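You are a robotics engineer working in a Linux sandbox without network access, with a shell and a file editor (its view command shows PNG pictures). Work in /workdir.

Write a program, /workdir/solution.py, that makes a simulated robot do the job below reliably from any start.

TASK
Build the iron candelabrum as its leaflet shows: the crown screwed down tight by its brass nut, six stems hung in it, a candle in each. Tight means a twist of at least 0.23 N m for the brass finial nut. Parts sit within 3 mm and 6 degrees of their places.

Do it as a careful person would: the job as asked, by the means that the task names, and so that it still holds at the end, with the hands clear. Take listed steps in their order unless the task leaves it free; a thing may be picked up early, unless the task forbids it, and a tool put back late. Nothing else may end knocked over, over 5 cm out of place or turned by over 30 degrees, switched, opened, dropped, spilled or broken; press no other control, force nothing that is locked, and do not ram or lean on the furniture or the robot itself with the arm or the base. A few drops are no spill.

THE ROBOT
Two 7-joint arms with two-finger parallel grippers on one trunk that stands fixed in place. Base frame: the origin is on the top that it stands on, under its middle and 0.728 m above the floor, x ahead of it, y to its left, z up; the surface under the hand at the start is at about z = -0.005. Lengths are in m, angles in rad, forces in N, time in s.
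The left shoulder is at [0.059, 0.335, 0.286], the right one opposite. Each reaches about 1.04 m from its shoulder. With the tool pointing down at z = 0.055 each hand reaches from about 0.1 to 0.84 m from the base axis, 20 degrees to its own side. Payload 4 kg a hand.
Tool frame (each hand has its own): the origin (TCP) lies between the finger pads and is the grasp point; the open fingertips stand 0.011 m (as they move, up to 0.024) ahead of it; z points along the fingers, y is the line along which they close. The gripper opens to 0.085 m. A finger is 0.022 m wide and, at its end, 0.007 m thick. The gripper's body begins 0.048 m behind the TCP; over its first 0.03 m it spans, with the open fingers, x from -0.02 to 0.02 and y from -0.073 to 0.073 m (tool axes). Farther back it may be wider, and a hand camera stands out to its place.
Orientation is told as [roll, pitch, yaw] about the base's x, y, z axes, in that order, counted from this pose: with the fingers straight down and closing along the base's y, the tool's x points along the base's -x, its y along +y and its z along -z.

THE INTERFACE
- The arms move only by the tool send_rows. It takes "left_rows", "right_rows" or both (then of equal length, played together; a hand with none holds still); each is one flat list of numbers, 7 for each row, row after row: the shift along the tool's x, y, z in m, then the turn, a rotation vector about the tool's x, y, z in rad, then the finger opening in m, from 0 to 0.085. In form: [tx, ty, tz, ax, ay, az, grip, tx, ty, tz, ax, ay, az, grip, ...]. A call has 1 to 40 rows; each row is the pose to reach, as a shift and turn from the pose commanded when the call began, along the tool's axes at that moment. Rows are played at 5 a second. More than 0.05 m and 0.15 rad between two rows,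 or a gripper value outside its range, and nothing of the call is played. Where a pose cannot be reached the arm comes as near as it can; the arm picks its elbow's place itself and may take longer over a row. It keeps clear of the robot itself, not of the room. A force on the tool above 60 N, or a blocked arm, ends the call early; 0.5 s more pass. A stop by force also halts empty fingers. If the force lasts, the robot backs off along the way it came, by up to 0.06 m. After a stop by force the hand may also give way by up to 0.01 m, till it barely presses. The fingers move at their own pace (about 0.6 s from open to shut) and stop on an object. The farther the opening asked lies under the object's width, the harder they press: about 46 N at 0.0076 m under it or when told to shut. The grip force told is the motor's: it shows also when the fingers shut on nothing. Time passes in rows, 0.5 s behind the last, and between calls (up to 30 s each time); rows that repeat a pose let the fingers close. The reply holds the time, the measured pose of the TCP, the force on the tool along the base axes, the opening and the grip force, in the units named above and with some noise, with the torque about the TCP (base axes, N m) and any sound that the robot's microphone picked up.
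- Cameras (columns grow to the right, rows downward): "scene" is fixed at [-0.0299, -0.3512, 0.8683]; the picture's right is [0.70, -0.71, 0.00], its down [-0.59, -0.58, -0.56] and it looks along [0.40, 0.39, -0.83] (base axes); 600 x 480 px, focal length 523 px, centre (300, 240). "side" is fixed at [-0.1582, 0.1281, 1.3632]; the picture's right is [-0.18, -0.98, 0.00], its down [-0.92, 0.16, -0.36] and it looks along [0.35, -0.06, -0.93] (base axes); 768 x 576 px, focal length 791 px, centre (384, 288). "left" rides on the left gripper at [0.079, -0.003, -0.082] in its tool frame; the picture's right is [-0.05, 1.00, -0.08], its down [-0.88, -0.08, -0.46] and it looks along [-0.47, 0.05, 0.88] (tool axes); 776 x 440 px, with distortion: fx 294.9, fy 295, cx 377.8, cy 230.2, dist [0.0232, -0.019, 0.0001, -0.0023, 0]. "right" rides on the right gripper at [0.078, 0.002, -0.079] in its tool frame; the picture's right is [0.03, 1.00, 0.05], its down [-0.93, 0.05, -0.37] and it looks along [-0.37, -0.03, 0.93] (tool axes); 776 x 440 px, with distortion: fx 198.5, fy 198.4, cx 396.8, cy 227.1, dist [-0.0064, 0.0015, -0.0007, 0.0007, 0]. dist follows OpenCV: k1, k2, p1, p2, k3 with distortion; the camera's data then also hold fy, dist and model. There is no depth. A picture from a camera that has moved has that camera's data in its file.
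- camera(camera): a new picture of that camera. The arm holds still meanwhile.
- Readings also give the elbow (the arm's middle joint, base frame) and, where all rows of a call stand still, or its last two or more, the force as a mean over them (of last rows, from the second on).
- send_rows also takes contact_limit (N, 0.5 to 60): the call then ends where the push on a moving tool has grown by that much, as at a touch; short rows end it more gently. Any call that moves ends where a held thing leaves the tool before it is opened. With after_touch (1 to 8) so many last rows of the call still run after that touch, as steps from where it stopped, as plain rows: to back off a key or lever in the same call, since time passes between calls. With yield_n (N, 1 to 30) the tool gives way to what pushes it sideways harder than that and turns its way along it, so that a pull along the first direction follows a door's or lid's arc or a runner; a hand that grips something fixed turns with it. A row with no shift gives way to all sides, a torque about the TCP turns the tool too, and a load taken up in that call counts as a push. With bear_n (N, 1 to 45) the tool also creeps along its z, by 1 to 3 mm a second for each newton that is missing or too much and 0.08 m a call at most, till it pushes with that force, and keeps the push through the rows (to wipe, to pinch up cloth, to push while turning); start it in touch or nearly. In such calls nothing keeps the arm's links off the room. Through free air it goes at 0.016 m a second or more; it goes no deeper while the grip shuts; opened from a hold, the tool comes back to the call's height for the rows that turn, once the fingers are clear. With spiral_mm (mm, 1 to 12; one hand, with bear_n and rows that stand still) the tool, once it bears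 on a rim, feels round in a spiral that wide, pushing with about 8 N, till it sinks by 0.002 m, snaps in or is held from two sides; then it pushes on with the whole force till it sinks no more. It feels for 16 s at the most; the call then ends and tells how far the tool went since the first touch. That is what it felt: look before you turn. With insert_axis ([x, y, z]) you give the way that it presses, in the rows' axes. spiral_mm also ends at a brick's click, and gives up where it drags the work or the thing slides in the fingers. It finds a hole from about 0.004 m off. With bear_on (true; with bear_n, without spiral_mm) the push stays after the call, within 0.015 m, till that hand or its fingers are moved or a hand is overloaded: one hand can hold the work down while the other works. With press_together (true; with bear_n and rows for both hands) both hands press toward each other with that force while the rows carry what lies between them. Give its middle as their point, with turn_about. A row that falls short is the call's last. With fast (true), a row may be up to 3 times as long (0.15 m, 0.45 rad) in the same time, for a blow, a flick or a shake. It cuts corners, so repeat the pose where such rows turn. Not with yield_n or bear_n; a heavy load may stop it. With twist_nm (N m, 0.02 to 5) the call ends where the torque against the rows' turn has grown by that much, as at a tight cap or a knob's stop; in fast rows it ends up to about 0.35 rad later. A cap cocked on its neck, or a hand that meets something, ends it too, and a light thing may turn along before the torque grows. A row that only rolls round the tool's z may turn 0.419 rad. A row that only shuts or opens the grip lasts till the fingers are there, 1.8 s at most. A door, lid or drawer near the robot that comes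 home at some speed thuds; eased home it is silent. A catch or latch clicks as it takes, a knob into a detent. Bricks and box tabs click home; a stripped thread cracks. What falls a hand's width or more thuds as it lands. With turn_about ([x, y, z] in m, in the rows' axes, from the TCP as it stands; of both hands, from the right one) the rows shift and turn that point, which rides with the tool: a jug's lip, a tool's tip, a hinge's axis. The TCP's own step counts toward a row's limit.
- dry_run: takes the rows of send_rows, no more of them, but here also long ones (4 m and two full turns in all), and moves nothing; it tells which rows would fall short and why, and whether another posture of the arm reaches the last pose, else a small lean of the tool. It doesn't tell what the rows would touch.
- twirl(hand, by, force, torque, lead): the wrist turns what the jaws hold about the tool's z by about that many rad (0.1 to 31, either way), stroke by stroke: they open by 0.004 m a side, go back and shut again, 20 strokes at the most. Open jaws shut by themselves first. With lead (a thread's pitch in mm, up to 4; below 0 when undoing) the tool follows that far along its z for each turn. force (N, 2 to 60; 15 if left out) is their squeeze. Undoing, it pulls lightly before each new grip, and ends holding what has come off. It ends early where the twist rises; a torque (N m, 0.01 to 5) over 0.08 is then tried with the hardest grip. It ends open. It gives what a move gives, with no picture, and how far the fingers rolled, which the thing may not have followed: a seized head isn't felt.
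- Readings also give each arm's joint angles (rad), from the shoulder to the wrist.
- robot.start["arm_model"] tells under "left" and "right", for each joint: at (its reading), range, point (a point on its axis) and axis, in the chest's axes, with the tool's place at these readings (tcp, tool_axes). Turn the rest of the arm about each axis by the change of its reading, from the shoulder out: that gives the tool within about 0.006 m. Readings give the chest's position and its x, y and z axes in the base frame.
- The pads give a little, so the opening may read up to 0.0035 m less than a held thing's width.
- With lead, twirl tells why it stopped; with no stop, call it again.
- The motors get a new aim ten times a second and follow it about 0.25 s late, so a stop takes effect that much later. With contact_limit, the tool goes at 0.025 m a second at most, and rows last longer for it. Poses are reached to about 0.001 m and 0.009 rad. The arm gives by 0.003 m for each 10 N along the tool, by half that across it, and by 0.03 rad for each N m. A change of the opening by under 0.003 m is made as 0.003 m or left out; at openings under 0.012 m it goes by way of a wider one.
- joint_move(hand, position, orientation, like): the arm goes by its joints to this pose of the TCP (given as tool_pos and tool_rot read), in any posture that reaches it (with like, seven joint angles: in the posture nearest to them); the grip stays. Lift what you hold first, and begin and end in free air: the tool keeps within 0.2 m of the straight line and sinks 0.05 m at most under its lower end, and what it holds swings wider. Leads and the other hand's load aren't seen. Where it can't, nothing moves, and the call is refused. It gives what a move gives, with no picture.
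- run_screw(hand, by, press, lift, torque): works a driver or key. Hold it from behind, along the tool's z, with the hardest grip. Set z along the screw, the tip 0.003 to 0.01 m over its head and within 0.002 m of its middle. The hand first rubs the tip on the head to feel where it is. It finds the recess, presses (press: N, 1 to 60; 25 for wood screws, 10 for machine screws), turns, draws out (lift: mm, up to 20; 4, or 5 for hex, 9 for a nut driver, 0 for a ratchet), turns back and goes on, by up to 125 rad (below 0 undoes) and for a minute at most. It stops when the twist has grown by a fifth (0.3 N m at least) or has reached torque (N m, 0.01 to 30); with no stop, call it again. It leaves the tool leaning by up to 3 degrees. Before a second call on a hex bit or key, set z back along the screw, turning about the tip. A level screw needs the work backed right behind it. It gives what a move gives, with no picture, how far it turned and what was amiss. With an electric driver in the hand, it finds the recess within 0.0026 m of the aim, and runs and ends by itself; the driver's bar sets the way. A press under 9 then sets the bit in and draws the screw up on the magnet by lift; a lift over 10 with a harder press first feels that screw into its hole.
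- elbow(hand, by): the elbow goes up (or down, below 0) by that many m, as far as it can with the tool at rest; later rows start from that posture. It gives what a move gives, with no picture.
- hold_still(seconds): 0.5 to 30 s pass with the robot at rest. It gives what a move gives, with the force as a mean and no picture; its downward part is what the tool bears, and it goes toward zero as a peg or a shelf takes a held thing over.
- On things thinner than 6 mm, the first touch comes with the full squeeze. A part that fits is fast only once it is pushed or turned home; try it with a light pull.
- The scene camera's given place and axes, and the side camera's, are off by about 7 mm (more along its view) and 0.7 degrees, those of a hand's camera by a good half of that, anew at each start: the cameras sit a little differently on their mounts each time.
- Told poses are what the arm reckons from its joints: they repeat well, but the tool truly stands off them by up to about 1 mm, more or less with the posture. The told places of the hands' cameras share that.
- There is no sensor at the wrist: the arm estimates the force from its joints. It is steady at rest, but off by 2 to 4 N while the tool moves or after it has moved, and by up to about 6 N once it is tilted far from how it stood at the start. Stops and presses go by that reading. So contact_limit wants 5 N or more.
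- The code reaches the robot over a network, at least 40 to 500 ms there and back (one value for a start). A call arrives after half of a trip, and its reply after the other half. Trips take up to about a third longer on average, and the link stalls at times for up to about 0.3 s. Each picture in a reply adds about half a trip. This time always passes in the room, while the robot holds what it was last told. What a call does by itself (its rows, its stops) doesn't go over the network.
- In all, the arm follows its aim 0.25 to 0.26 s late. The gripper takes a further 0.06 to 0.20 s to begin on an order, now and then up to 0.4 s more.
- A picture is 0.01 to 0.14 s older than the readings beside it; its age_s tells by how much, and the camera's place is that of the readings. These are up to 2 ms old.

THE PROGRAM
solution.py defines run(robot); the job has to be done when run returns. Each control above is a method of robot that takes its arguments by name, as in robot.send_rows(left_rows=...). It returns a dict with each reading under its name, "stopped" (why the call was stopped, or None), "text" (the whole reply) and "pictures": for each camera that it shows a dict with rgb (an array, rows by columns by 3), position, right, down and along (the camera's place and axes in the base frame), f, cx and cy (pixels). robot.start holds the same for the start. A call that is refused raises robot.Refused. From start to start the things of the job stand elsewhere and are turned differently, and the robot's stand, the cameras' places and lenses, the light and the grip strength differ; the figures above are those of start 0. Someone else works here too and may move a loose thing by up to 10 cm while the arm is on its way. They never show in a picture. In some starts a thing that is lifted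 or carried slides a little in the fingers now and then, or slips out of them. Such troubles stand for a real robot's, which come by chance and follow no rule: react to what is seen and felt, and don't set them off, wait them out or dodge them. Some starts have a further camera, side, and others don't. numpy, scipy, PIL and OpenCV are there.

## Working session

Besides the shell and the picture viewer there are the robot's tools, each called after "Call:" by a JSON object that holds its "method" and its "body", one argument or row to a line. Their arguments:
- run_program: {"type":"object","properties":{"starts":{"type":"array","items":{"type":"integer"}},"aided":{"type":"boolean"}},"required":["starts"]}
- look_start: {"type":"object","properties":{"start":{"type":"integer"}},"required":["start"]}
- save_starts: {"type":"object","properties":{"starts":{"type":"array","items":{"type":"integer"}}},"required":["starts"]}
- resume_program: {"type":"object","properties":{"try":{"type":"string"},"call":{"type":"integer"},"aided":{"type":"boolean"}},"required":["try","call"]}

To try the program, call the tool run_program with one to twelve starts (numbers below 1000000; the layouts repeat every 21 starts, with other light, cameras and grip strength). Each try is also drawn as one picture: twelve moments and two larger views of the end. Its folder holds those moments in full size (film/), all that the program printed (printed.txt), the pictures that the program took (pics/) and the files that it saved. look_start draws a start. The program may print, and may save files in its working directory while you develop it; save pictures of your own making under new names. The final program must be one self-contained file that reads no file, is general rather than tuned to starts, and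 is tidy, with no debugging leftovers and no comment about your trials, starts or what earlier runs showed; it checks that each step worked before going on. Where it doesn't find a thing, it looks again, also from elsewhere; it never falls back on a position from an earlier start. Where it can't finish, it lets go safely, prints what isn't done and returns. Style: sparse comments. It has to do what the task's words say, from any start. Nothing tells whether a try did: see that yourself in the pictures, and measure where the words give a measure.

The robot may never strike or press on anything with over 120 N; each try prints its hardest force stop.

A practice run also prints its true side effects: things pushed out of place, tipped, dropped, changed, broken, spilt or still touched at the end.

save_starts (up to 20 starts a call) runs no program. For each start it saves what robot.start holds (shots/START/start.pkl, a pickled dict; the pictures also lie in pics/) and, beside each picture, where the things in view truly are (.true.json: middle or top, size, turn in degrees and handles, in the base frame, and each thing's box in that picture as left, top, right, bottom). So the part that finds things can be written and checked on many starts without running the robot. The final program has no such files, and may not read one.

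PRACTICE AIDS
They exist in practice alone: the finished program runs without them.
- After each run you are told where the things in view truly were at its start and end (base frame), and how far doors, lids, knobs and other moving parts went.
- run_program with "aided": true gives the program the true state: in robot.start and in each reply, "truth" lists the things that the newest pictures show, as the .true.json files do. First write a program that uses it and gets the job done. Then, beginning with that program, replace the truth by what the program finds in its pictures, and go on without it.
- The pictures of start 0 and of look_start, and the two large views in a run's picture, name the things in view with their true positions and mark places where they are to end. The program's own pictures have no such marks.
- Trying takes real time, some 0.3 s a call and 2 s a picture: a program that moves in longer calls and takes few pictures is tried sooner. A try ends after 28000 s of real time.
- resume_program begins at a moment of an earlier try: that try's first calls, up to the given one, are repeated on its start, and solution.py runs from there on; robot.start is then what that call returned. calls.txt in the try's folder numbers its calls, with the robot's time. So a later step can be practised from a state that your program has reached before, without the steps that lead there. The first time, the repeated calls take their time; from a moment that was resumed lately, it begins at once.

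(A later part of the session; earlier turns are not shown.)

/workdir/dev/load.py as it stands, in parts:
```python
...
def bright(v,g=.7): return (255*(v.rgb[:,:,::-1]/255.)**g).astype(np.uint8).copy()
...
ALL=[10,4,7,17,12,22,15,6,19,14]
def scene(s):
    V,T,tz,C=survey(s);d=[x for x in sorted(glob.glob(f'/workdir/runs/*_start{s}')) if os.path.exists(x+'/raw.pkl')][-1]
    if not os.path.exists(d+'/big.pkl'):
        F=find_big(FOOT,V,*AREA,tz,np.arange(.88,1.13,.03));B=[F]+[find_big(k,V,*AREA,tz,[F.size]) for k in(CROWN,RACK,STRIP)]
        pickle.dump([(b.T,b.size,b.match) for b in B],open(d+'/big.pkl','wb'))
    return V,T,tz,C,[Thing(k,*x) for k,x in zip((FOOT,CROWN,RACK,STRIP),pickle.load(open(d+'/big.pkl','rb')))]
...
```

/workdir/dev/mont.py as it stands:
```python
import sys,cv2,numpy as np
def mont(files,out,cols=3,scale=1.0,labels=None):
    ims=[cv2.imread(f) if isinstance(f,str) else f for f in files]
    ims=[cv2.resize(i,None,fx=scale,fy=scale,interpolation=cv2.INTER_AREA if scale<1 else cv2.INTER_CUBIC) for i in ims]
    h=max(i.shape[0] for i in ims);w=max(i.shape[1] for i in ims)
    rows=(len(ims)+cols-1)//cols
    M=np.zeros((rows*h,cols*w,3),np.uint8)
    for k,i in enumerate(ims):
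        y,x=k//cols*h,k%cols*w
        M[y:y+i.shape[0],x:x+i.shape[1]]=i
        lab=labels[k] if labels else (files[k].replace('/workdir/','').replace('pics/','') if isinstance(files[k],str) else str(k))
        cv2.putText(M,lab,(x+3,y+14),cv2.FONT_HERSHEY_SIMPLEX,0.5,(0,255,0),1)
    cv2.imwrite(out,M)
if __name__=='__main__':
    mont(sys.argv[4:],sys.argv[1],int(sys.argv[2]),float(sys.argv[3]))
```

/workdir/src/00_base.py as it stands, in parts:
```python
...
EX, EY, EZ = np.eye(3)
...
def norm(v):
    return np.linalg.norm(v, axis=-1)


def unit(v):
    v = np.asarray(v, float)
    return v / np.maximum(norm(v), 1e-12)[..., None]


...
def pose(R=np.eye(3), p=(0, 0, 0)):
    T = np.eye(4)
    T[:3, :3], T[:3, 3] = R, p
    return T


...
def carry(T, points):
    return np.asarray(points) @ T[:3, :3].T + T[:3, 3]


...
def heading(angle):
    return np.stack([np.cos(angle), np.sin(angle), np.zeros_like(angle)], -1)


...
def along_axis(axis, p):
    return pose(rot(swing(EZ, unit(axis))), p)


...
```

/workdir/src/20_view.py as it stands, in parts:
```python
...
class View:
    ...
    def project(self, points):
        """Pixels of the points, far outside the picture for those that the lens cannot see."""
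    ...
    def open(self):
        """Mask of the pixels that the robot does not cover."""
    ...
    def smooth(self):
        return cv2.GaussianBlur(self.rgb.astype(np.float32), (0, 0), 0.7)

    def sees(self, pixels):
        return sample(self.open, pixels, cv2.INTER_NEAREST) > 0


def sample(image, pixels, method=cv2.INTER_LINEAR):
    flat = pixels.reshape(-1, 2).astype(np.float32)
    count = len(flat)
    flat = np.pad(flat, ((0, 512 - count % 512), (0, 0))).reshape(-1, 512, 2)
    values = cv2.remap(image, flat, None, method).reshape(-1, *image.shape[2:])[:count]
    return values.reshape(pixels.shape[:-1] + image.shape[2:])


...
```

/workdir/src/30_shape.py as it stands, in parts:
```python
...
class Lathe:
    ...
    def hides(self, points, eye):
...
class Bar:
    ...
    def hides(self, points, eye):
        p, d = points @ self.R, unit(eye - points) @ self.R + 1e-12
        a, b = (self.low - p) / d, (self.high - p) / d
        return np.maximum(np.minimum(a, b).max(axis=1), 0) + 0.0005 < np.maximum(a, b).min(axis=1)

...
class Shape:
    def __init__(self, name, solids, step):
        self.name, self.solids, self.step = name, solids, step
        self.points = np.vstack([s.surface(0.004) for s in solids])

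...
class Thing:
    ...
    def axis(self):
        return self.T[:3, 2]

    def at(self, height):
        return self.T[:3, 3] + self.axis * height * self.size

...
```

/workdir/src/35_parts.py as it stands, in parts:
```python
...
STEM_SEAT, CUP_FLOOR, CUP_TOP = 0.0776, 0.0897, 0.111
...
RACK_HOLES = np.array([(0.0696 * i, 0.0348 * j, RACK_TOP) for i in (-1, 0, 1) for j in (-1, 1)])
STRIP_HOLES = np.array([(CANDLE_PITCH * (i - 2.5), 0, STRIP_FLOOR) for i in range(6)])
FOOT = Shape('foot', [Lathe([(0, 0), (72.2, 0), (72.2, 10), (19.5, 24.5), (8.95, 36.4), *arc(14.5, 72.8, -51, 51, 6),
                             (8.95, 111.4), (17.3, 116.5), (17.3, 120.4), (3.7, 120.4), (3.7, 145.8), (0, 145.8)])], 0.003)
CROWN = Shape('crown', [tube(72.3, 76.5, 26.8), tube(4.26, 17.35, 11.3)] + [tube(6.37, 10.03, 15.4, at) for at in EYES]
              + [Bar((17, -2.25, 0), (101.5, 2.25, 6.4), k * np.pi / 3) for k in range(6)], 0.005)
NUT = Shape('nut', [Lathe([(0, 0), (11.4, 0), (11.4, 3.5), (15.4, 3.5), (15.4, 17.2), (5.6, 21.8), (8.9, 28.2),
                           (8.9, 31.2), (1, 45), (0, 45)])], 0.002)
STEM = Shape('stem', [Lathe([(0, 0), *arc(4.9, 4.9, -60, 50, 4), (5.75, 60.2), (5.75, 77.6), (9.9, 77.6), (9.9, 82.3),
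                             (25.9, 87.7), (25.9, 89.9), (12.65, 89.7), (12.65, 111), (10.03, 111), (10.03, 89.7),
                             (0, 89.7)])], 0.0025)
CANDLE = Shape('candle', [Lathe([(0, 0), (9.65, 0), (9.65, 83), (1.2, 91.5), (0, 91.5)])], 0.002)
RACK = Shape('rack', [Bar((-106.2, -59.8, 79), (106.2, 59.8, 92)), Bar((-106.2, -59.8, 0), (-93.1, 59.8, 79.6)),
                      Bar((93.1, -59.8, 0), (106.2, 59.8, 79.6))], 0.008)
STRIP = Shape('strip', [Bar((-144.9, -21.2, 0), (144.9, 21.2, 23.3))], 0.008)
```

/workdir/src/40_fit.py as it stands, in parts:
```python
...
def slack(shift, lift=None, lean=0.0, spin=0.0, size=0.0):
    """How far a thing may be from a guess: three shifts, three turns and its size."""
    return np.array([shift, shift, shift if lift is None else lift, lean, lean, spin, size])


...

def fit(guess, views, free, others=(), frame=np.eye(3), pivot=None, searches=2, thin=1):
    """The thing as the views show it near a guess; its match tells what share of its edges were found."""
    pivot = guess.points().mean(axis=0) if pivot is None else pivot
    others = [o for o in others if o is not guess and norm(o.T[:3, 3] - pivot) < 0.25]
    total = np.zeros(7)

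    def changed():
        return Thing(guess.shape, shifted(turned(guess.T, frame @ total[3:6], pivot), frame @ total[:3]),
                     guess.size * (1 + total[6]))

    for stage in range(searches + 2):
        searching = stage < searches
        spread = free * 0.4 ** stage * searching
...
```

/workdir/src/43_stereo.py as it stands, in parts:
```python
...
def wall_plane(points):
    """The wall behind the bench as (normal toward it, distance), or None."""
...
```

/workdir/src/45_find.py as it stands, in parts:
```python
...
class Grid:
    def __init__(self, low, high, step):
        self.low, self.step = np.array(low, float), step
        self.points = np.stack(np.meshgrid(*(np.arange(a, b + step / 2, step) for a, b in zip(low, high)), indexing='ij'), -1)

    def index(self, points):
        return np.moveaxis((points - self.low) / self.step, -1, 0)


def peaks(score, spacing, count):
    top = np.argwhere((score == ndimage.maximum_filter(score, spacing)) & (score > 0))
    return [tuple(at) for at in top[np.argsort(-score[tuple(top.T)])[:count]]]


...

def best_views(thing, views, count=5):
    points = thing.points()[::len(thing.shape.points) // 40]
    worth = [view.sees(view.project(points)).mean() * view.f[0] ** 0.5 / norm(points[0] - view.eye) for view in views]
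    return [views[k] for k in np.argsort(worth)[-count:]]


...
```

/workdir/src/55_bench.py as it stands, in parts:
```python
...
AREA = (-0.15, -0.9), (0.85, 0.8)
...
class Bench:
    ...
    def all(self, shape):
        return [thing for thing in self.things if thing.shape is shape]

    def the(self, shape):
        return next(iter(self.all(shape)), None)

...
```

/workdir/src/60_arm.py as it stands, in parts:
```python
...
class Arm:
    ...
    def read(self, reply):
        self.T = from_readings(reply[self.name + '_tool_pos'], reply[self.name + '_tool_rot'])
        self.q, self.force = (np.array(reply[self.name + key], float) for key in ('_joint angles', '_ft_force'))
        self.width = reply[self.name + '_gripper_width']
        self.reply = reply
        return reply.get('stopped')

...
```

View /workdir/v/a.png

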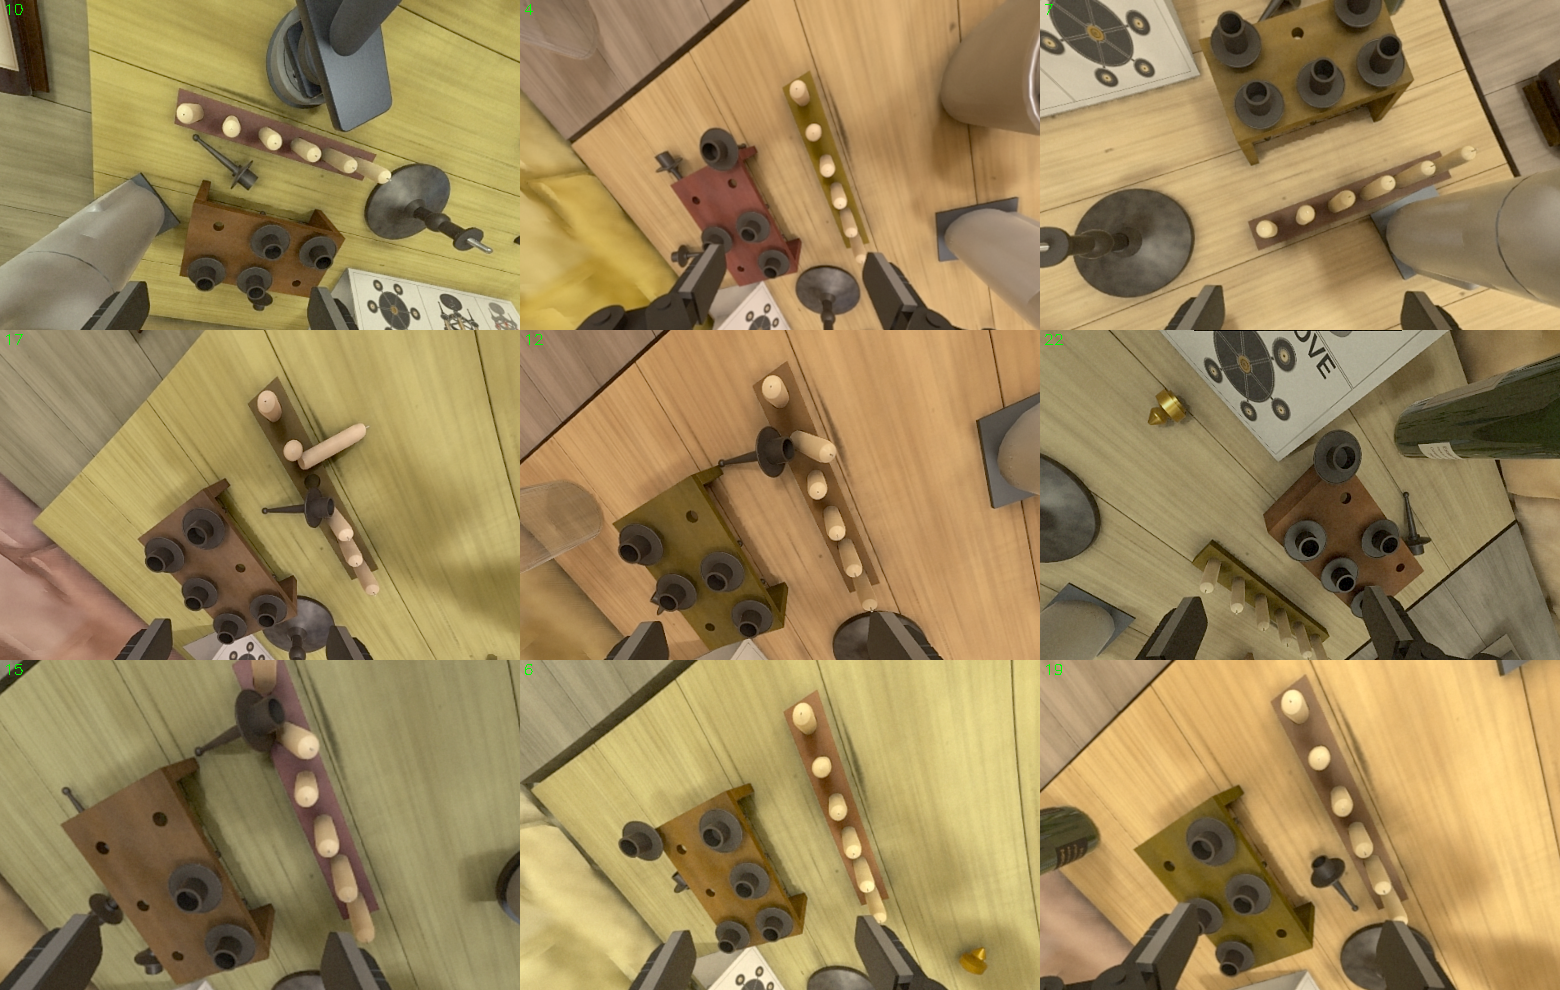

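```bash
cd /workdir && cat > src/47_small.py <<'E'
# ---------------------------------------------------------------- finding the small things

def tones(colours):
    """Brightness, redness and yellowness on a log scale."""
    return np.log(colours + 6) @ np.array([[1 / 3, 1, 0], [1 / 3, -1, 1], [1 / 3, 0, -1]], np.float32)


def tone_of(things, views):
    colours = []
    for thing, view in itertools.product(things, views):
        pixels = view.project(thing.points()[thing.shape.points[:, 2] > thing.shape.showing][::7])
        colours.append(sample(view.rgb, pixels[view.sees(pixels)]))
    return np.median(tones(np.vstack(colours).astype(np.float32)), axis=0)


def colour_likeness(views, tone, spread):
    """For each view, how likely each pixel shows a thing of this tone rather than anything else."""
    palette = Grid((-6, -6, -6), (6, 6, 6), 0.4).points
    size = palette.shape[0]

    def cells(view):
        return np.clip((tones(view.smooth()) - tone) / spread / 0.4 + size / 2, 0, size - 1).astype(np.int32) @ (size ** 2, size, 1)

    common = sum(np.bincount(cells(view)[view.open > 0], minlength=size ** 3) for view in views[::len(views) // 6 + 1])
    common = ndimage.gaussian_filter(common.reshape(palette.shape[:3]) / common.sum(), 1) + 1e-5
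    wanted = np.exp(-0.5 * norm(palette) ** 2)
    odds = (255 * wanted / (wanted + 2 * wanted.sum() * common)).astype(np.uint8).ravel()
    return [odds[cells(view)] for view in views]


def rod_likeness(view, radius, level):
    """How well each pixel lies midway between the two edges of a plain rod at about this level."""
    tone = np.log(view.smooth() + 10)
    dx, dy = cv2.Sobel(tone, -1, 1, 0) / 8, cv2.Sobel(tone, -1, 0, 1) / 8
    pixels = np.stack(np.meshgrid(*map(np.arange, view.size)), -1).astype(np.float32)
    flat = ((pixels - view.centre) / view.f).astype(np.float32)
    width = np.maximum(view.f[0] * radius * (flat @ view.T[2, :2] + view.T[2, 2]) / (level - view.eye[2]), 2.5)
    best = np.zeros(width.shape, np.float32)
    for normal in heading(np.arange(12) * np.pi / 12)[:, :2].astype(np.float32):
        stroke = cv2.warpAffine(np.pad(np.ones((11, 1), np.float32) / 11, ((1, 1), (6, 6))),
                                cv2.getRotationMatrix2D((6, 6), -np.degrees(np.arctan2(normal[1], normal[0])), 1), (13, 13))
        power = cv2.transform(cv2.filter2D(dx * normal[0] + dy * normal[1], -1, stroke) ** 2, np.ones((1, 3)) / 3)
        edge = power / (power + 0.025 ** 2)
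        aside = (width * np.sqrt(1 + (flat @ normal) ** 2)).astype(np.float32)[..., None] * normal
        sides = [cv2.remap(edge, pixels + side * aside, None, cv2.INTER_LINEAR) for side in (-1, 1)]
        best = np.maximum(best, np.sqrt(sides[0] * sides[1]) - cv2.blur(edge, (3, 3)))
    return (255 * cv2.dilate(best, None)).astype(np.uint8)


def nearest_surfaces(view, things, masking):
    """For each third pixel, the distance to the known things; zero on those that look like what is sought."""
    distances = np.full((view.size[1] // 3 + 1, view.size[0] // 3 + 1), 9, np.float32)
    for thing in things:
        points = thing.points()
        cells = (view.project(points) / 3 + 0.5).astype(int)
        inside = ((cells >= 0) & (cells < distances.shape[::-1])).all(axis=1)
        np.minimum.at(distances, tuple(cells[inside, ::-1].T), norm(points[inside] - view.eye) * (thing.shape not in masking))
    return cv2.erode(distances, None) * cv2.resize(view.open, distances.shape[::-1], interpolation=cv2.INTER_NEAREST)


def hull(grid, views, likenesses, things, masking):
    """For each point of the grid, the mean likeness in the views that can see it."""
    covers = [nearest_surfaces(view, things, masking) for view in views]
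    volume = np.zeros(grid.points.shape[:3], np.float32)
    for level in range(volume.shape[2]):
        points = grid.points[:, :, level].reshape(-1, 3)
        alive, total, weights = np.arange(len(points)), np.zeros(len(points)), np.full(len(points), 0.7)
        for view, likeness, cover in list(zip(views, likenesses, covers))[::-1]:
            pixels, distance = view.project(points[alive]), norm(points[alive] - view.eye)
            weight = (sample(cover, pixels / 3, cv2.INTER_NEAREST) > distance) * np.minimum(0.36 / distance, 1) ** 3
            total[alive] += weight * sample(likeness, pixels) / 255
            weights[alive] += weight
            alive = alive[weights[alive] < 3 + 8 * total[alive]]
        volume[:, :, level] = (total / weights).reshape(volume.shape[:2])
    return volume


def rings(*spots):
    return np.vstack([r * heading(np.arange(6 if r else 1) * np.pi / 3 + h) + h * EZ for r, h in spots]) / 1000


# Points inside and around each shape, as rings of (radius, height), and the height of its thickest part.
PROBES = {STEM: (rings(*[(0, h) for h in range(5, 110, 6)], (19, 87), (8, 103)),
                 rings((16, 15), (16, 45), (34, 88), (0, -12), (10, 123)), 0.092),
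          NUT: (rings(*[(0, h) for h in range(4, 40, 5)], (10, 7), (10, 15)), rings((22, 10), (15, 40), (10, -7), (0, 53)), 0.015),
          CANDLE: (rings(*[(0, h) for h in range(8, 80, 5)]), rings((10, 25), (10, 60), (2, -14), (2, 100)), 0.043)}


def best_pose(volume, grid, seed, probes, size, rng):
    """The pose near a seed at which the volume is high inside the shape and low around it, and its score."""
    inside, outside, middle = probes
    spots = (np.vstack([inside, outside]) - EZ * middle) * size
    weights = np.r_[np.full(len(inside), 1 / len(inside)), np.full(len(outside), -0.7 / len(outside))]
    centres, axes = seed[None], np.zeros((1, 3))
    for count, keep, shift, lean in ((700, 10, 0.006, 1), (40, 5, 0.005, 0.2), (50, 2, 0.003, 0.1), (80, 1, 0.0015, 0.05)):
        centres = (centres + rng.normal(0, shift, (count, *centres.shape))).reshape(-1, 3)
        axes = unit(axes + rng.normal(0, lean, (count, *axes.shape))).reshape(-1, 3)
        across = unit(np.cross(axes, (0.3, 0.5, 0.1)))
        points = centres[:, None] + spots @ np.stack([across, np.cross(axes, across), axes], 1)
        scores = ndimage.map_coordinates(volume, grid.index(points), order=1) @ weights
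        best = np.argsort(-scores)[:keep]
        centres, axes = centres[best], axes[best]
    return scores.max(), along_axis(axes[0], centres[0] - axes[0] * middle * size)


def small_candidates(shape, views, low, high, bench, rng):
    if shape is CANDLE:
        likenesses = [rod_likeness(view, 0.0093 * bench.size, bench.table + 0.02) for view in views]
    elif shape is STEM:
        likenesses = colour_likeness(views, bench.iron, (0.45, 0.07, 0.09))
    else:
        likenesses = colour_likeness(views, bench.iron + (0.6, 0.25, 1.15), (0.4, 0.1, 0.3))
    grid = Grid((*low[:2], bench.table), (*high[:2], bench.table + 0.19), 0.004)
    volume = hull(grid, views, likenesses, bench.things, (FOOT, CROWN, STEM) if shape is STEM else (shape,))
    blobs = ndimage.gaussian_filter(volume, 1.2) - 0.8 * ndimage.uniform_filter(volume, 17)
    found = [best_pose(volume, grid, grid.points[at], PROBES[shape], bench.size, rng) for at in peaks(blobs, 7, 50)]
    small_candidates.debug = likenesses, volume
    return sorted(found, key=lambda candidate: -candidate[0])


E
python - <<'E'
import re
p='/workdir/src/30_shape.py';s=open(p).read()
s=s.replace("""    def __init__(self, name, solids, step):
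        self.name, self.solids, self.step = name, solids, step""","""    def __init__(self, name, solids, step, showing=0.005):
        self.name, self.solids, self.step, self.showing = name, solids, step, showing""")
open(p,'w').write(s)
p='/workdir/src/35_parts.py';s=open(p).read()
s=s.replace("(0, 89.7)])], 0.0025)","(0, 89.7)])], 0.0025, 0.08)")
open(p,'w').write(s)
p='/workdir/src/45_find.py';s=open(p).read()
s=s.replace('''def best_views(thing, views, count=5):
    points = thing.points()[::len(thing.shape.points) // 40]
    worth = [view.sees(view.project(points)).mean() * view.f[0] ** 0.5 / norm(points[0] - view.eye) for view in views]
    return [views[k] for k in np.argsort(worth)[-count:]]
''','''def in_sight(thing, view, others=()):
    """The share of a thing that a view can show."""
    points = thing.points()[::len(thing.shape.points) // 40]
    seen = view.sees(view.project(points))
    for other in neighbours(thing, others) if seen.any() else ():
        seen &= ~other.hides(points, view.eye)
    return seen.mean()


def best_views(thing, views, others=(), count=5):
    worth = [in_sight(thing, view, others) * view.f[0] ** 0.5 / norm(thing.at(0) - view.eye) for view in views]
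    return [views[k] for k in np.argsort(worth)[-count:]]
''')
open(p,'w').write(s+'\n\n')
p='/workdir/src/40_fit.py';s=open(p).read()
s=s.replace("    others = [o for o in others if o is not guess and norm(o.T[:3, 3] - pivot) < 0.25]\n","    others = neighbours(guess, others)\n")
s=s.replace("def fit(guess,","def neighbours(thing, others):\n    return [o for o in others if o is not thing and norm(o.at(0.04) - thing.at(0.04)) < 0.25]\n\n\ndef fit(guess,")
open(p,'w').write(s)
E
cat > dev/d1.py <<'E'
from load import *
def near(T,t):
    L=[x for x in T if t.shape.name==x['name'].split()[-1]]
    P=t.points();c=(P.min(0)+P.max(0))/2
    x=min(L,key=lambda x:norm(x['centre']-c));return '%.0fmm t%d/%d'%(1000*norm(x['centre']-c),x['tilt'],np.degrees(np.arccos(t.axis[2])))
def seated(s):
    V,T,tz,C,B=scene(s);b=Bench();b.things=[fit(t,best_views(t,V,B,7),slack(.002,.002,0,.01,.01),B) for t in B]
    b.table=np.mean([t.T[2,3] for t in b.things]);b.size=np.mean([t.size for t in b.things]);b.wall=wall_plane(C)
    for shape,holder,holes,down in ((STEM,RACK,RACK_HOLES,STEM_SEAT),(CANDLE,STRIP,STRIP_HOLES,0)):
        h=b.the(holder);G=[Thing(shape,pose(p=carry(h.T,(p-EZ*down)*h.size)),b.size) for p in holes]
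        F=[fit(g,best_views(g,V,b.things+G),slack(.0012,.0007,.02),b.things+G,pivot=g.at(down)) for g in G]
        print(s,shape.name,[(round(f.match,2),near(T,f)) for f in F])
        b.things+=[f for f in F if f.match>.36]
    b.iron=tone_of(b.all(FOOT)+b.all(STEM),V)
    return V,T,b
if __name__=='__main__':
  for s in map(int,sys.argv[1:]) if sys.argv[1:] else ALL:
    t0=time.time();V,T,b=seated(s);print('   ',round(time.time()-t0,1),b.table,b.size,b.iron)
E
python dev/d1.py
```

```text
10 stem [(0.6, '1mm t0/0'), (0.13, '70mm t0/0'), (0.64, '1mm t0/0'), (0.62, '1mm t0/0'), (0.13, '69mm t0/0'), (0.6, '1mm t0/0')]
10 candle [(0.55, '1mm t0/0'), (0.62, '1mm t0/0'), (0.65, '0mm t0/0'), (0.71, '1mm t0/0'), (0.71, '1mm t0/0'), (0.64, '1mm t0/0')]
    2.8 -0.005012696025795935 1.001920517913302 [3.8862 0.0972 0.2877]
4 stem [(0.09, '67mm t0/0'), (0.09, '44mm t2/0'), (0.59, '1mm t0/0'), (0.6, '1mm t0/0'), (0.1, '68mm t0/0'), (0.59, '1mm t0/0')]
4 candle [(0.55, '0mm t0/0'), (0.64, '0mm t0/0'), (0.68, '1mm t0/0'), (0.58, '1mm t0/0'), (0.6, '1mm t0/0'), (0.58, '0mm t0/0')]
    2.8 -0.004888947982236054 0.9826978952046865 [3.8728 0.2183 0.2485]
7 stem [(0.62, '2mm t0/0'), (0.61, '1mm t0/0'), (0.12, '67mm t0/0'), (0.65, '1mm t0/0'), (0.63, '1mm t0/0'), (0.63, '2mm t0/0')]
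7 candle [(0.47, '3mm t0/0'), (0.68, '2mm t0/0'), (0.67, '2mm t0/0'), (0.58, '2mm t0/0'), (0.54, '2mm t0/0'), (0.65, '2mm t0/0')]
    2.9 -0.006131343093097303 0.9683746313644623 [3.8113 0.1542 0.2877]
17 stem [(0.63, '2mm t0/0'), (0.6, '1mm t0/0'), (0.62, '1mm t0/0'), (0.09, '68mm t0/0'), (0.61, '2mm t0/0'), (0.64, '1mm t0/0')]
17 candle [(0.66, '2mm t0/0'), (0.62, '2mm t0/0'), (0.17, '48mm t0/0'), (0.2, '5mm t10/0'), (0.59, '1mm t0/0'), (0.6, '1mm t0/0')]
    2.8 -0.002893185842897923 1.004040320528743 [3.6555 0.1904 0.2076]
12 stem [(0.61, '2mm t0/0'), (0.1, '66mm t0/0'), (0.6, '2mm t0/0'), (0.62, '2mm t0/0'), (0.08, '65mm t0/0'), (0.63, '2mm t0/0')]
12 candle [(0.55, '2mm t0/0'), (0.16, '10mm t23/1'), (0.59, '3mm t0/0'), (0.6, '3mm t0/0'), (0.59, '2mm t0/0'), (0.55, '2mm t0/0')]
    2.8 -0.004079531672241964 0.9634821446992097 [3.7015 0.2274 0.2985]
22 stem [(0.1, '68mm t0/0'), (0.63, '1mm t0/0'), (0.64, '0mm t0/0'), (0.64, '1mm t0/0'), (0.12, '46mm t2/0'), (0.64, '0mm t0/0')]
22 candle [(0.59, '1mm t0/0'), (0.65, '1mm t0/0'), (0.62, '1mm t0/0'), (0.69, '1mm t0/0'), (0.63, '1mm t0/0'), (0.62, '1mm t0/0')]
    2.9 -0.002926645260832377 0.9839906890471891 [3.5964 0.1001 0.2719]
15 stem [(0.09, '76mm t76/0'), (0.09, '66mm t0/0'), (0.11, '68mm t0/0'), (0.57, '1mm t0/0'), (0.1, '68mm t0/0'), (0.56, '2mm t0/0')]
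15 candle [(0.23, '9mm t14/1'), (0.2, '8mm t16/1'), (0.56, '1mm t0/0'), (0.64, '2mm t0/0'), (0.58, '2mm t0/0'), (0.56, '2mm t0/0')]
    2.7 -0.008487084888062681 0.9583664923010781 [3.6423 0.2076 0.2231]
6 stem [(0.12, '42mm t1/0'), (0.59, '1mm t0/0'), (0.1, '67mm t0/0'), (0.63, '2mm t0/0'), (0.62, '1mm t0/0'), (0.6, '2mm t0/0')]
6 candle [(0.58, '1mm t0/0'), (0.66, '1mm t0/0'), (0.74, '1mm t0/0'), (0.68, '1mm t0/0'), (0.54, '0mm t0/0'), (0.56, '1mm t0/0')]
    3.2 -0.006842307716962145 0.980138738797399 [3.8973 0.1796 0.3001]
19 stem [(0.13, '70mm t0/1'), (0.62, '0mm t0/0'), (0.6, '1mm t0/0'), (0.62, '0mm t0/0'), (0.6, '1mm t0/0'), (0.11, '68mm t0/0')]
19 candle [(0.55, '1mm t0/0'), (0.6, '1mm t0/0'), (0.55, '0mm t0/0'), (0.58, '1mm t0/0'), (0.64, '0mm t0/0'), (0.62, '1mm t0/0')]
    2.8 -0.008046653110616439 0.9903810709904236 [3.6939 0.2103 0.2877]
14 stem [(0.09, '65mm t0/0'), (0.62, '1mm t0/0'), (0.12, '65mm t0/0'), (0.66, '1mm t0/0'), (0.62, '1mm t0/0'), (0.64, '0mm t0/0')]
14 candle [(0.72, '1mm t0/0'), (0.72, '1mm t0/0'), (0.73, '1mm t0/0'), (0.63, '1mm t0/0'), (0.62, '1mm t0/0'), (0.63, '1mm t0/0')]
    2.9 -0.007518807264872801 0.9344016678924904 [3.6813 0.1372 0.2877]
```

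```bash
cd /workdir && cat > dev/d2.py <<'E'
from d1 import *
import io,contextlib
for s in map(int,sys.argv[2:]) if sys.argv[2:] else ALL:
    with contextlib.redirect_stdout(io.StringIO()): V,T,b=seated(s)
    P=np.vstack([t.points() for t in b.things]);low,high=np.maximum(P.min(0)[:2]-.2,AREA[0]),np.minimum(P.max(0)[:2]+.2,AREA[1])
    for shape,n in ((NUT,1),(STEM,6),(CANDLE,6)):
        if shape.name[0] not in sys.argv[1]: continue
        k=n-len(b.all(shape))
        if not k: continue
        t0=time.time();Cn=small_candidates(shape,V,low,high,b,np.random.default_rng(0));t1=time.time()
        out=[]
        for sc,P_ in Cn[:k+5]:
            g=Thing(shape,P_,b.size);f=fit(g,best_views(g,V,b.things),slack(.003,.003,.1,.1),b.things)
            out.append('%.2f>%.2f %s'%(sc,f.match,near(T,f)))
        print(s,shape.name,k,round(t1-t0,1),round(time.time()-t1,1),' | '.join(out))
E
python dev/d2.py nsc
```

```text
10 nut 1 7.7 0.7 0.54>0.22 12mm t90/82 | 0.54>0.41 12mm t90/26 | 0.31>0.25 371mm t90/11 | 0.28>0.26 545mm t90/68 | 0.25>0.16 371mm t90/60 | 0.25>0.20 369mm t90/119
10 stem 2 7.9 0.8 0.43>0.64 11mm t76/76 | 0.42>0.57 11mm t76/75 | 0.37>0.23 245mm t76/89 | 0.35>0.23 271mm t76/142 | 0.34>0.24 256mm t76/150 | 0.33>0.19 577mm t0/50 | 0.33>0.12 681mm t0/52
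4 nut 1 6.6 0.6 0.58>0.45 6mm t90/90 | 0.46>0.19 322mm t90/109 | 0.43>0.19 511mm t90/33 | 0.41>0.16 519mm t90/90 | 0.39>0.17 463mm t90/116 | 0.39>0.22 291mm t90/102
4 stem 3 6.2 0.9 0.49>0.64 10mm t76/76 | 0.48>0.10 292mm t2/40 | 0.46>0.62 7mm t76/75 | 0.44>0.17 533mm t76/119 | 0.43>0.17 250mm t76/80 | 0.43>0.12 513mm t76/101 | 0.42>0.16 206mm t76/75 | 0.42>0.23 231mm t76/143
7 nut 1 5.0 0.6 0.44>0.24 1mm t90/49 | 0.21>0.19 205mm t90/159 | 0.17>0.12 518mm t90/30 | 0.16>0.16 584mm t90/76 | 0.15>0.16 597mm t90/101 | 0.15>0.16 770mm t90/41
7 stem 1 5.5 0.7 0.42>0.65 10mm t76/75 | 0.41>0.15 669mm t0/107 | 0.40>0.20 450mm t0/116 | 0.40>0.16 659mm t0/123 | 0.40>0.15 676mm t0/108 | 0.40>0.22 463mm t0/143
17 nut 1 4.4 0.6 0.62>0.45 3mm t90/90 | 0.32>0.18 561mm t90/30 | 0.31>0.17 506mm t90/35 | 0.30>0.12 567mm t90/27 | 0.28>0.13 493mm t90/112 | 0.28>0.14 509mm t90/138
17 stem 1 5.0 0.7 0.55>0.58 8mm t61/60 | 0.37>0.18 163mm t0/19 | 0.35>0.21 419mm t0/156 | 0.34>0.13 402mm t0/111 | 0.32>0.28 287mm t0/167 | 0.29>0.19 297mm t0/158
17 candle 2 15.6 0.7 0.44>0.20 288mm t0/25 | 0.44>0.35 129mm t10/90 | 0.43>0.39 25mm t115/142 | 0.43>0.26 201mm t0/102 | 0.43>0.48 22mm t10/9 | 0.43>0.19 219mm t0/86 | 0.42>0.24 143mm t0/77
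12 nut 1 5.4 0.5 0.65>0.48 7mm t90/91 | 0.37>0.18 747mm t90/133 | 0.30>0.23 745mm t90/66 | 0.29>0.18 457mm t90/35 | 0.26>0.17 392mm t90/28 | 0.24>0.12 369mm t90/108
12 stem 2 6.1 0.8 0.45>0.61 11mm t61/60 | 0.43>0.61 10mm t76/76 | 0.40>0.16 489mm t0/123 | 0.39>0.18 183mm t76/27 | 0.39>0.18 176mm t76/106 | 0.38>0.16 214mm t76/111 | 0.38>0.13 473mm t0/126
12 candle 1 17.8 0.5 0.45>0.20 357mm t0/90 | 0.43>0.26 115mm t0/160 | 0.42>0.19 248mm t0/144 | 0.41>0.54 56mm t23/93 | 0.40>0.16 526mm t0/31 | 0.40>0.32 214mm t0/97
22 nut 1 5.5 0.6 0.66>0.49 3mm t90/91 | 0.48>0.20 393mm t90/116 | 0.44>0.24 336mm t90/107 | 0.42>0.24 253mm t90/41 | 0.42>0.20 208mm t90/103 | 0.42>0.20 229mm t90/102
22 stem 2 5.8 0.7 0.54>0.70 10mm t76/75 | 0.45>0.30 68mm t2/159 | 0.44>0.16 437mm t2/105 | 0.43>0.14 419mm t2/104 | 0.41>0.22 121mm t2/41 | 0.41>0.19 153mm t2/100 | 0.40>0.24 134mm t2/145
15 nut 1 4.4 0.5 0.53>0.45 6mm t90/91 | 0.30>0.17 552mm t90/158 | 0.29>0.15 561mm t90/138 | 0.28>0.15 557mm t90/143 | 0.23>0.13 571mm t90/166 | 0.23>0.16 545mm t90/120
15 stem 4 5.2 0.9 0.53>0.53 7mm t61/60 | 0.51>0.58 10mm t76/75 | 0.51>0.58 10mm t76/75 | 0.51>0.46 11mm t76/76 | 0.49>0.14 302mm t61/8 | 0.48>0.57 11mm t76/75 | 0.46>0.10 294mm t76/47 | 0.43>0.14 275mm t61/23 | 0.43>0.11 252mm t61/169
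15 candle 2 16.6 0.6 0.47>0.39 204mm t0/89 | 0.46>0.37 204mm t0/88 | 0.44>0.44 120mm t0/71 | 0.43>0.31 489mm t0/8 | 0.43>0.15 524mm t0/167 | 0.41>0.42 290mm t0/89 | 0.41>0.56 130mm t14/89
6 nut 1 6.2 0.5 0.48>0.35 5mm t90/92 | 0.42>0.22 5mm t90/104 | 0.34>0.11 407mm t90/91 | 0.33>0.13 412mm t90/20 | 0.33>0.17 608mm t90/154 | 0.31>0.17 602mm t90/149
6 stem 2 6.0 0.7 0.46>0.24 67mm t1/161 | 0.46>0.65 9mm t76/76 | 0.38>0.15 262mm t1/96 | 0.38>0.14 320mm t0/76 | 0.38>0.24 204mm t0/179 | 0.38>0.22 295mm t0/77 | 0.36>0.21 209mm t0/116
19 nut 1 5.9 0.7 0.63>0.51 1mm t90/90 | 0.38>0.15 482mm t90/157 | 0.36>0.14 386mm t90/27 | 0.35>0.17 344mm t90/20 | 0.31>0.16 502mm t90/106 | 0.31>0.14 485mm t90/157
19 stem 2 6.8 0.9 0.53>0.67 9mm t76/75 | 0.50>0.59 13mm t76/75 | 0.39>0.20 228mm t0/24 | 0.38>0.20 243mm t0/46 | 0.38>0.19 205mm t0/101 | 0.38>0.20 32mm t76/141 | 0.37>0.21 210mm t0/94
14 nut 1 4.9 0.9 0.60>0.43 3mm t90/91 | 0.32>0.16 446mm t90/109 | 0.31>0.13 448mm t90/20 | 0.30>0.12 464mm t90/34 | 0.29>0.14 497mm t90/16 | 0.25>0.15 509mm t90/118
14 stem 2 5.5 1.0 0.48>0.67 11mm t76/75 | 0.46>0.67 11mm t76/75 | 0.40>0.19 229mm t0/24 | 0.39>0.19 228mm t0/27 | 0.38>0.21 240mm t0/27 | 0.37>0.14 506mm t0/117 | 0.37>0.22 242mm t0/154
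```

```bash
cd /workdir && sed -i 's/P=t.points();c=(P.min(0)+P.max(0))\/2/c=t.at(t.shape.points[:,2].max()\/2)/' dev/d1.py && cat > dev/d3.py <<'E'
from d1 import *
ims=[]
for s,k in ((4,19),(12,17),(7,17)):
    V,T,b=seated(s)
    L=colour_likeness(V,b.iron,(0.45, 0.07, 0.09))
    ims+=[bright(V[k]),cv2.cvtColor(L[k],8),cv2.cvtColor(rod_likeness(V[k],.0093*b.size,b.table+.02),8)]
mont([i[:,60:700] for i in ims],'v/a.png',3,.8)
E
python dev/d3.py >/dev/null
```

```text
(no output)
```

View /workdir/v/a.png

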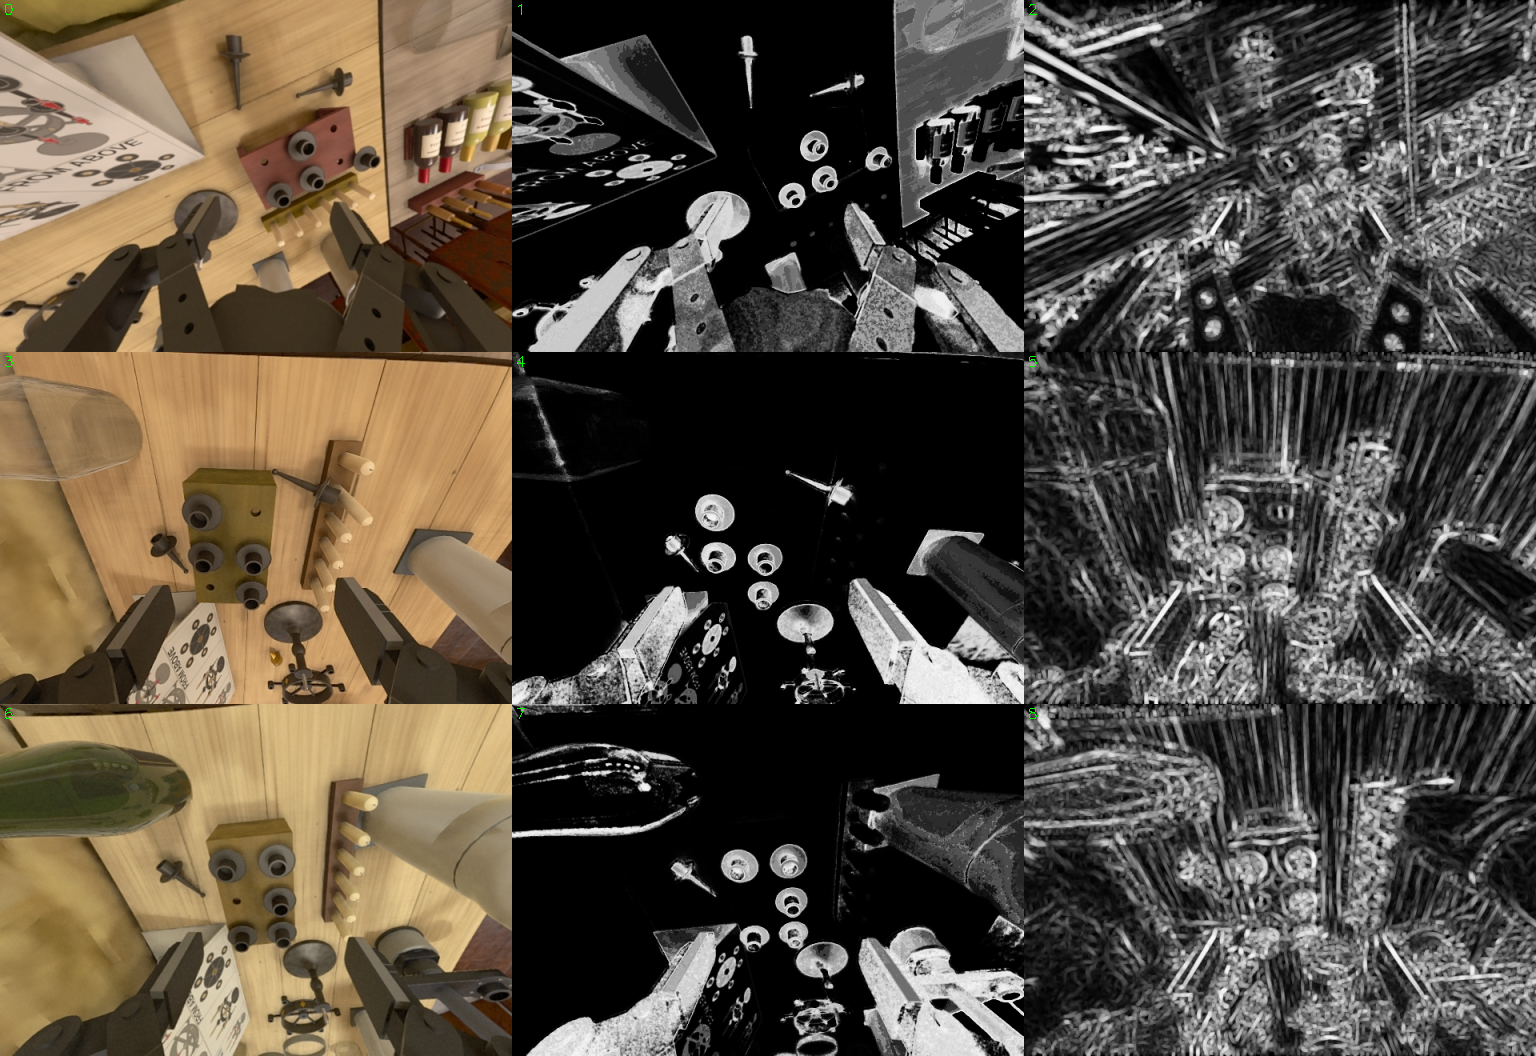

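```bash
cd /workdir && cat > dev/d3.py <<'E'
from d1 import *
def samples(things,views,others):
    out=[]
    for t,v in itertools.product(things,views):
        P=t.at(0)+t.axis*np.linspace(.03,.08,25)[:,None];s=unit(np.cross(t.axis,P[0]-v.eye))
        P=np.vstack([P+s*k*.001 for k in range(-7,8,2)]);px=v.project(P);out.append(sample(v.smooth(),px[v.sees(px)]))
    return tones(np.vstack(out))
def like(V,S,spread):
    tone=np.median(S,0);n=31
    cell=lambda x:np.clip((x-tone)/spread/.4+n/2,0,n-1).astype(np.int32)@(n*n,n,1)
    H=lambda c:ndimage.gaussian_filter(np.bincount(c,minlength=n**3).reshape(n,n,n)/len(c),(2,1,1))
    common=H(np.concatenate([cell(tones(v.smooth()))[v.open>0][::5] for v in V[::3]]))+1e-5;w=H(cell(S))
    odds=(255*w/(w+2*common)).astype(np.uint8).ravel()
    return lambda v:odds[cell(tones(v.smooth()))]
ims=[]
for s,k in ((4,17),(17,17),(7,17),(19,17),(12,17),(6,17)):
    V,T,b=seated(s)
    S=samples(b.all(CANDLE),V,b.things);print(s,np.median(S,0),S.std(0),file=sys.stderr)
    ims+=[bright(V[k]),cv2.cvtColor(like(V,S,(.3,.035,.05))(V[k]),8)]
mont([i[:,160:600] for i in ims],'v/a.png',4,.85)
E
python dev/d3.py >/dev/null
```

```text
4 [4.63   0.3297 0.4965] [0.2566 0.0496 0.0878]
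17 [4.6381 0.2835 0.3977] [0.2441 0.0502 0.0728]
7 [4.5736 0.2649 0.55  ] [0.2762 0.051  0.1149]
19 [4.6249 0.2947 0.47  ] [0.2905 0.0531 0.0903]
12 [4.5231 0.3436 0.5498] [0.2686 0.0583 0.0889]
6 [4.8085 0.2682 0.5645] [0.24   0.0508 0.1356]
```

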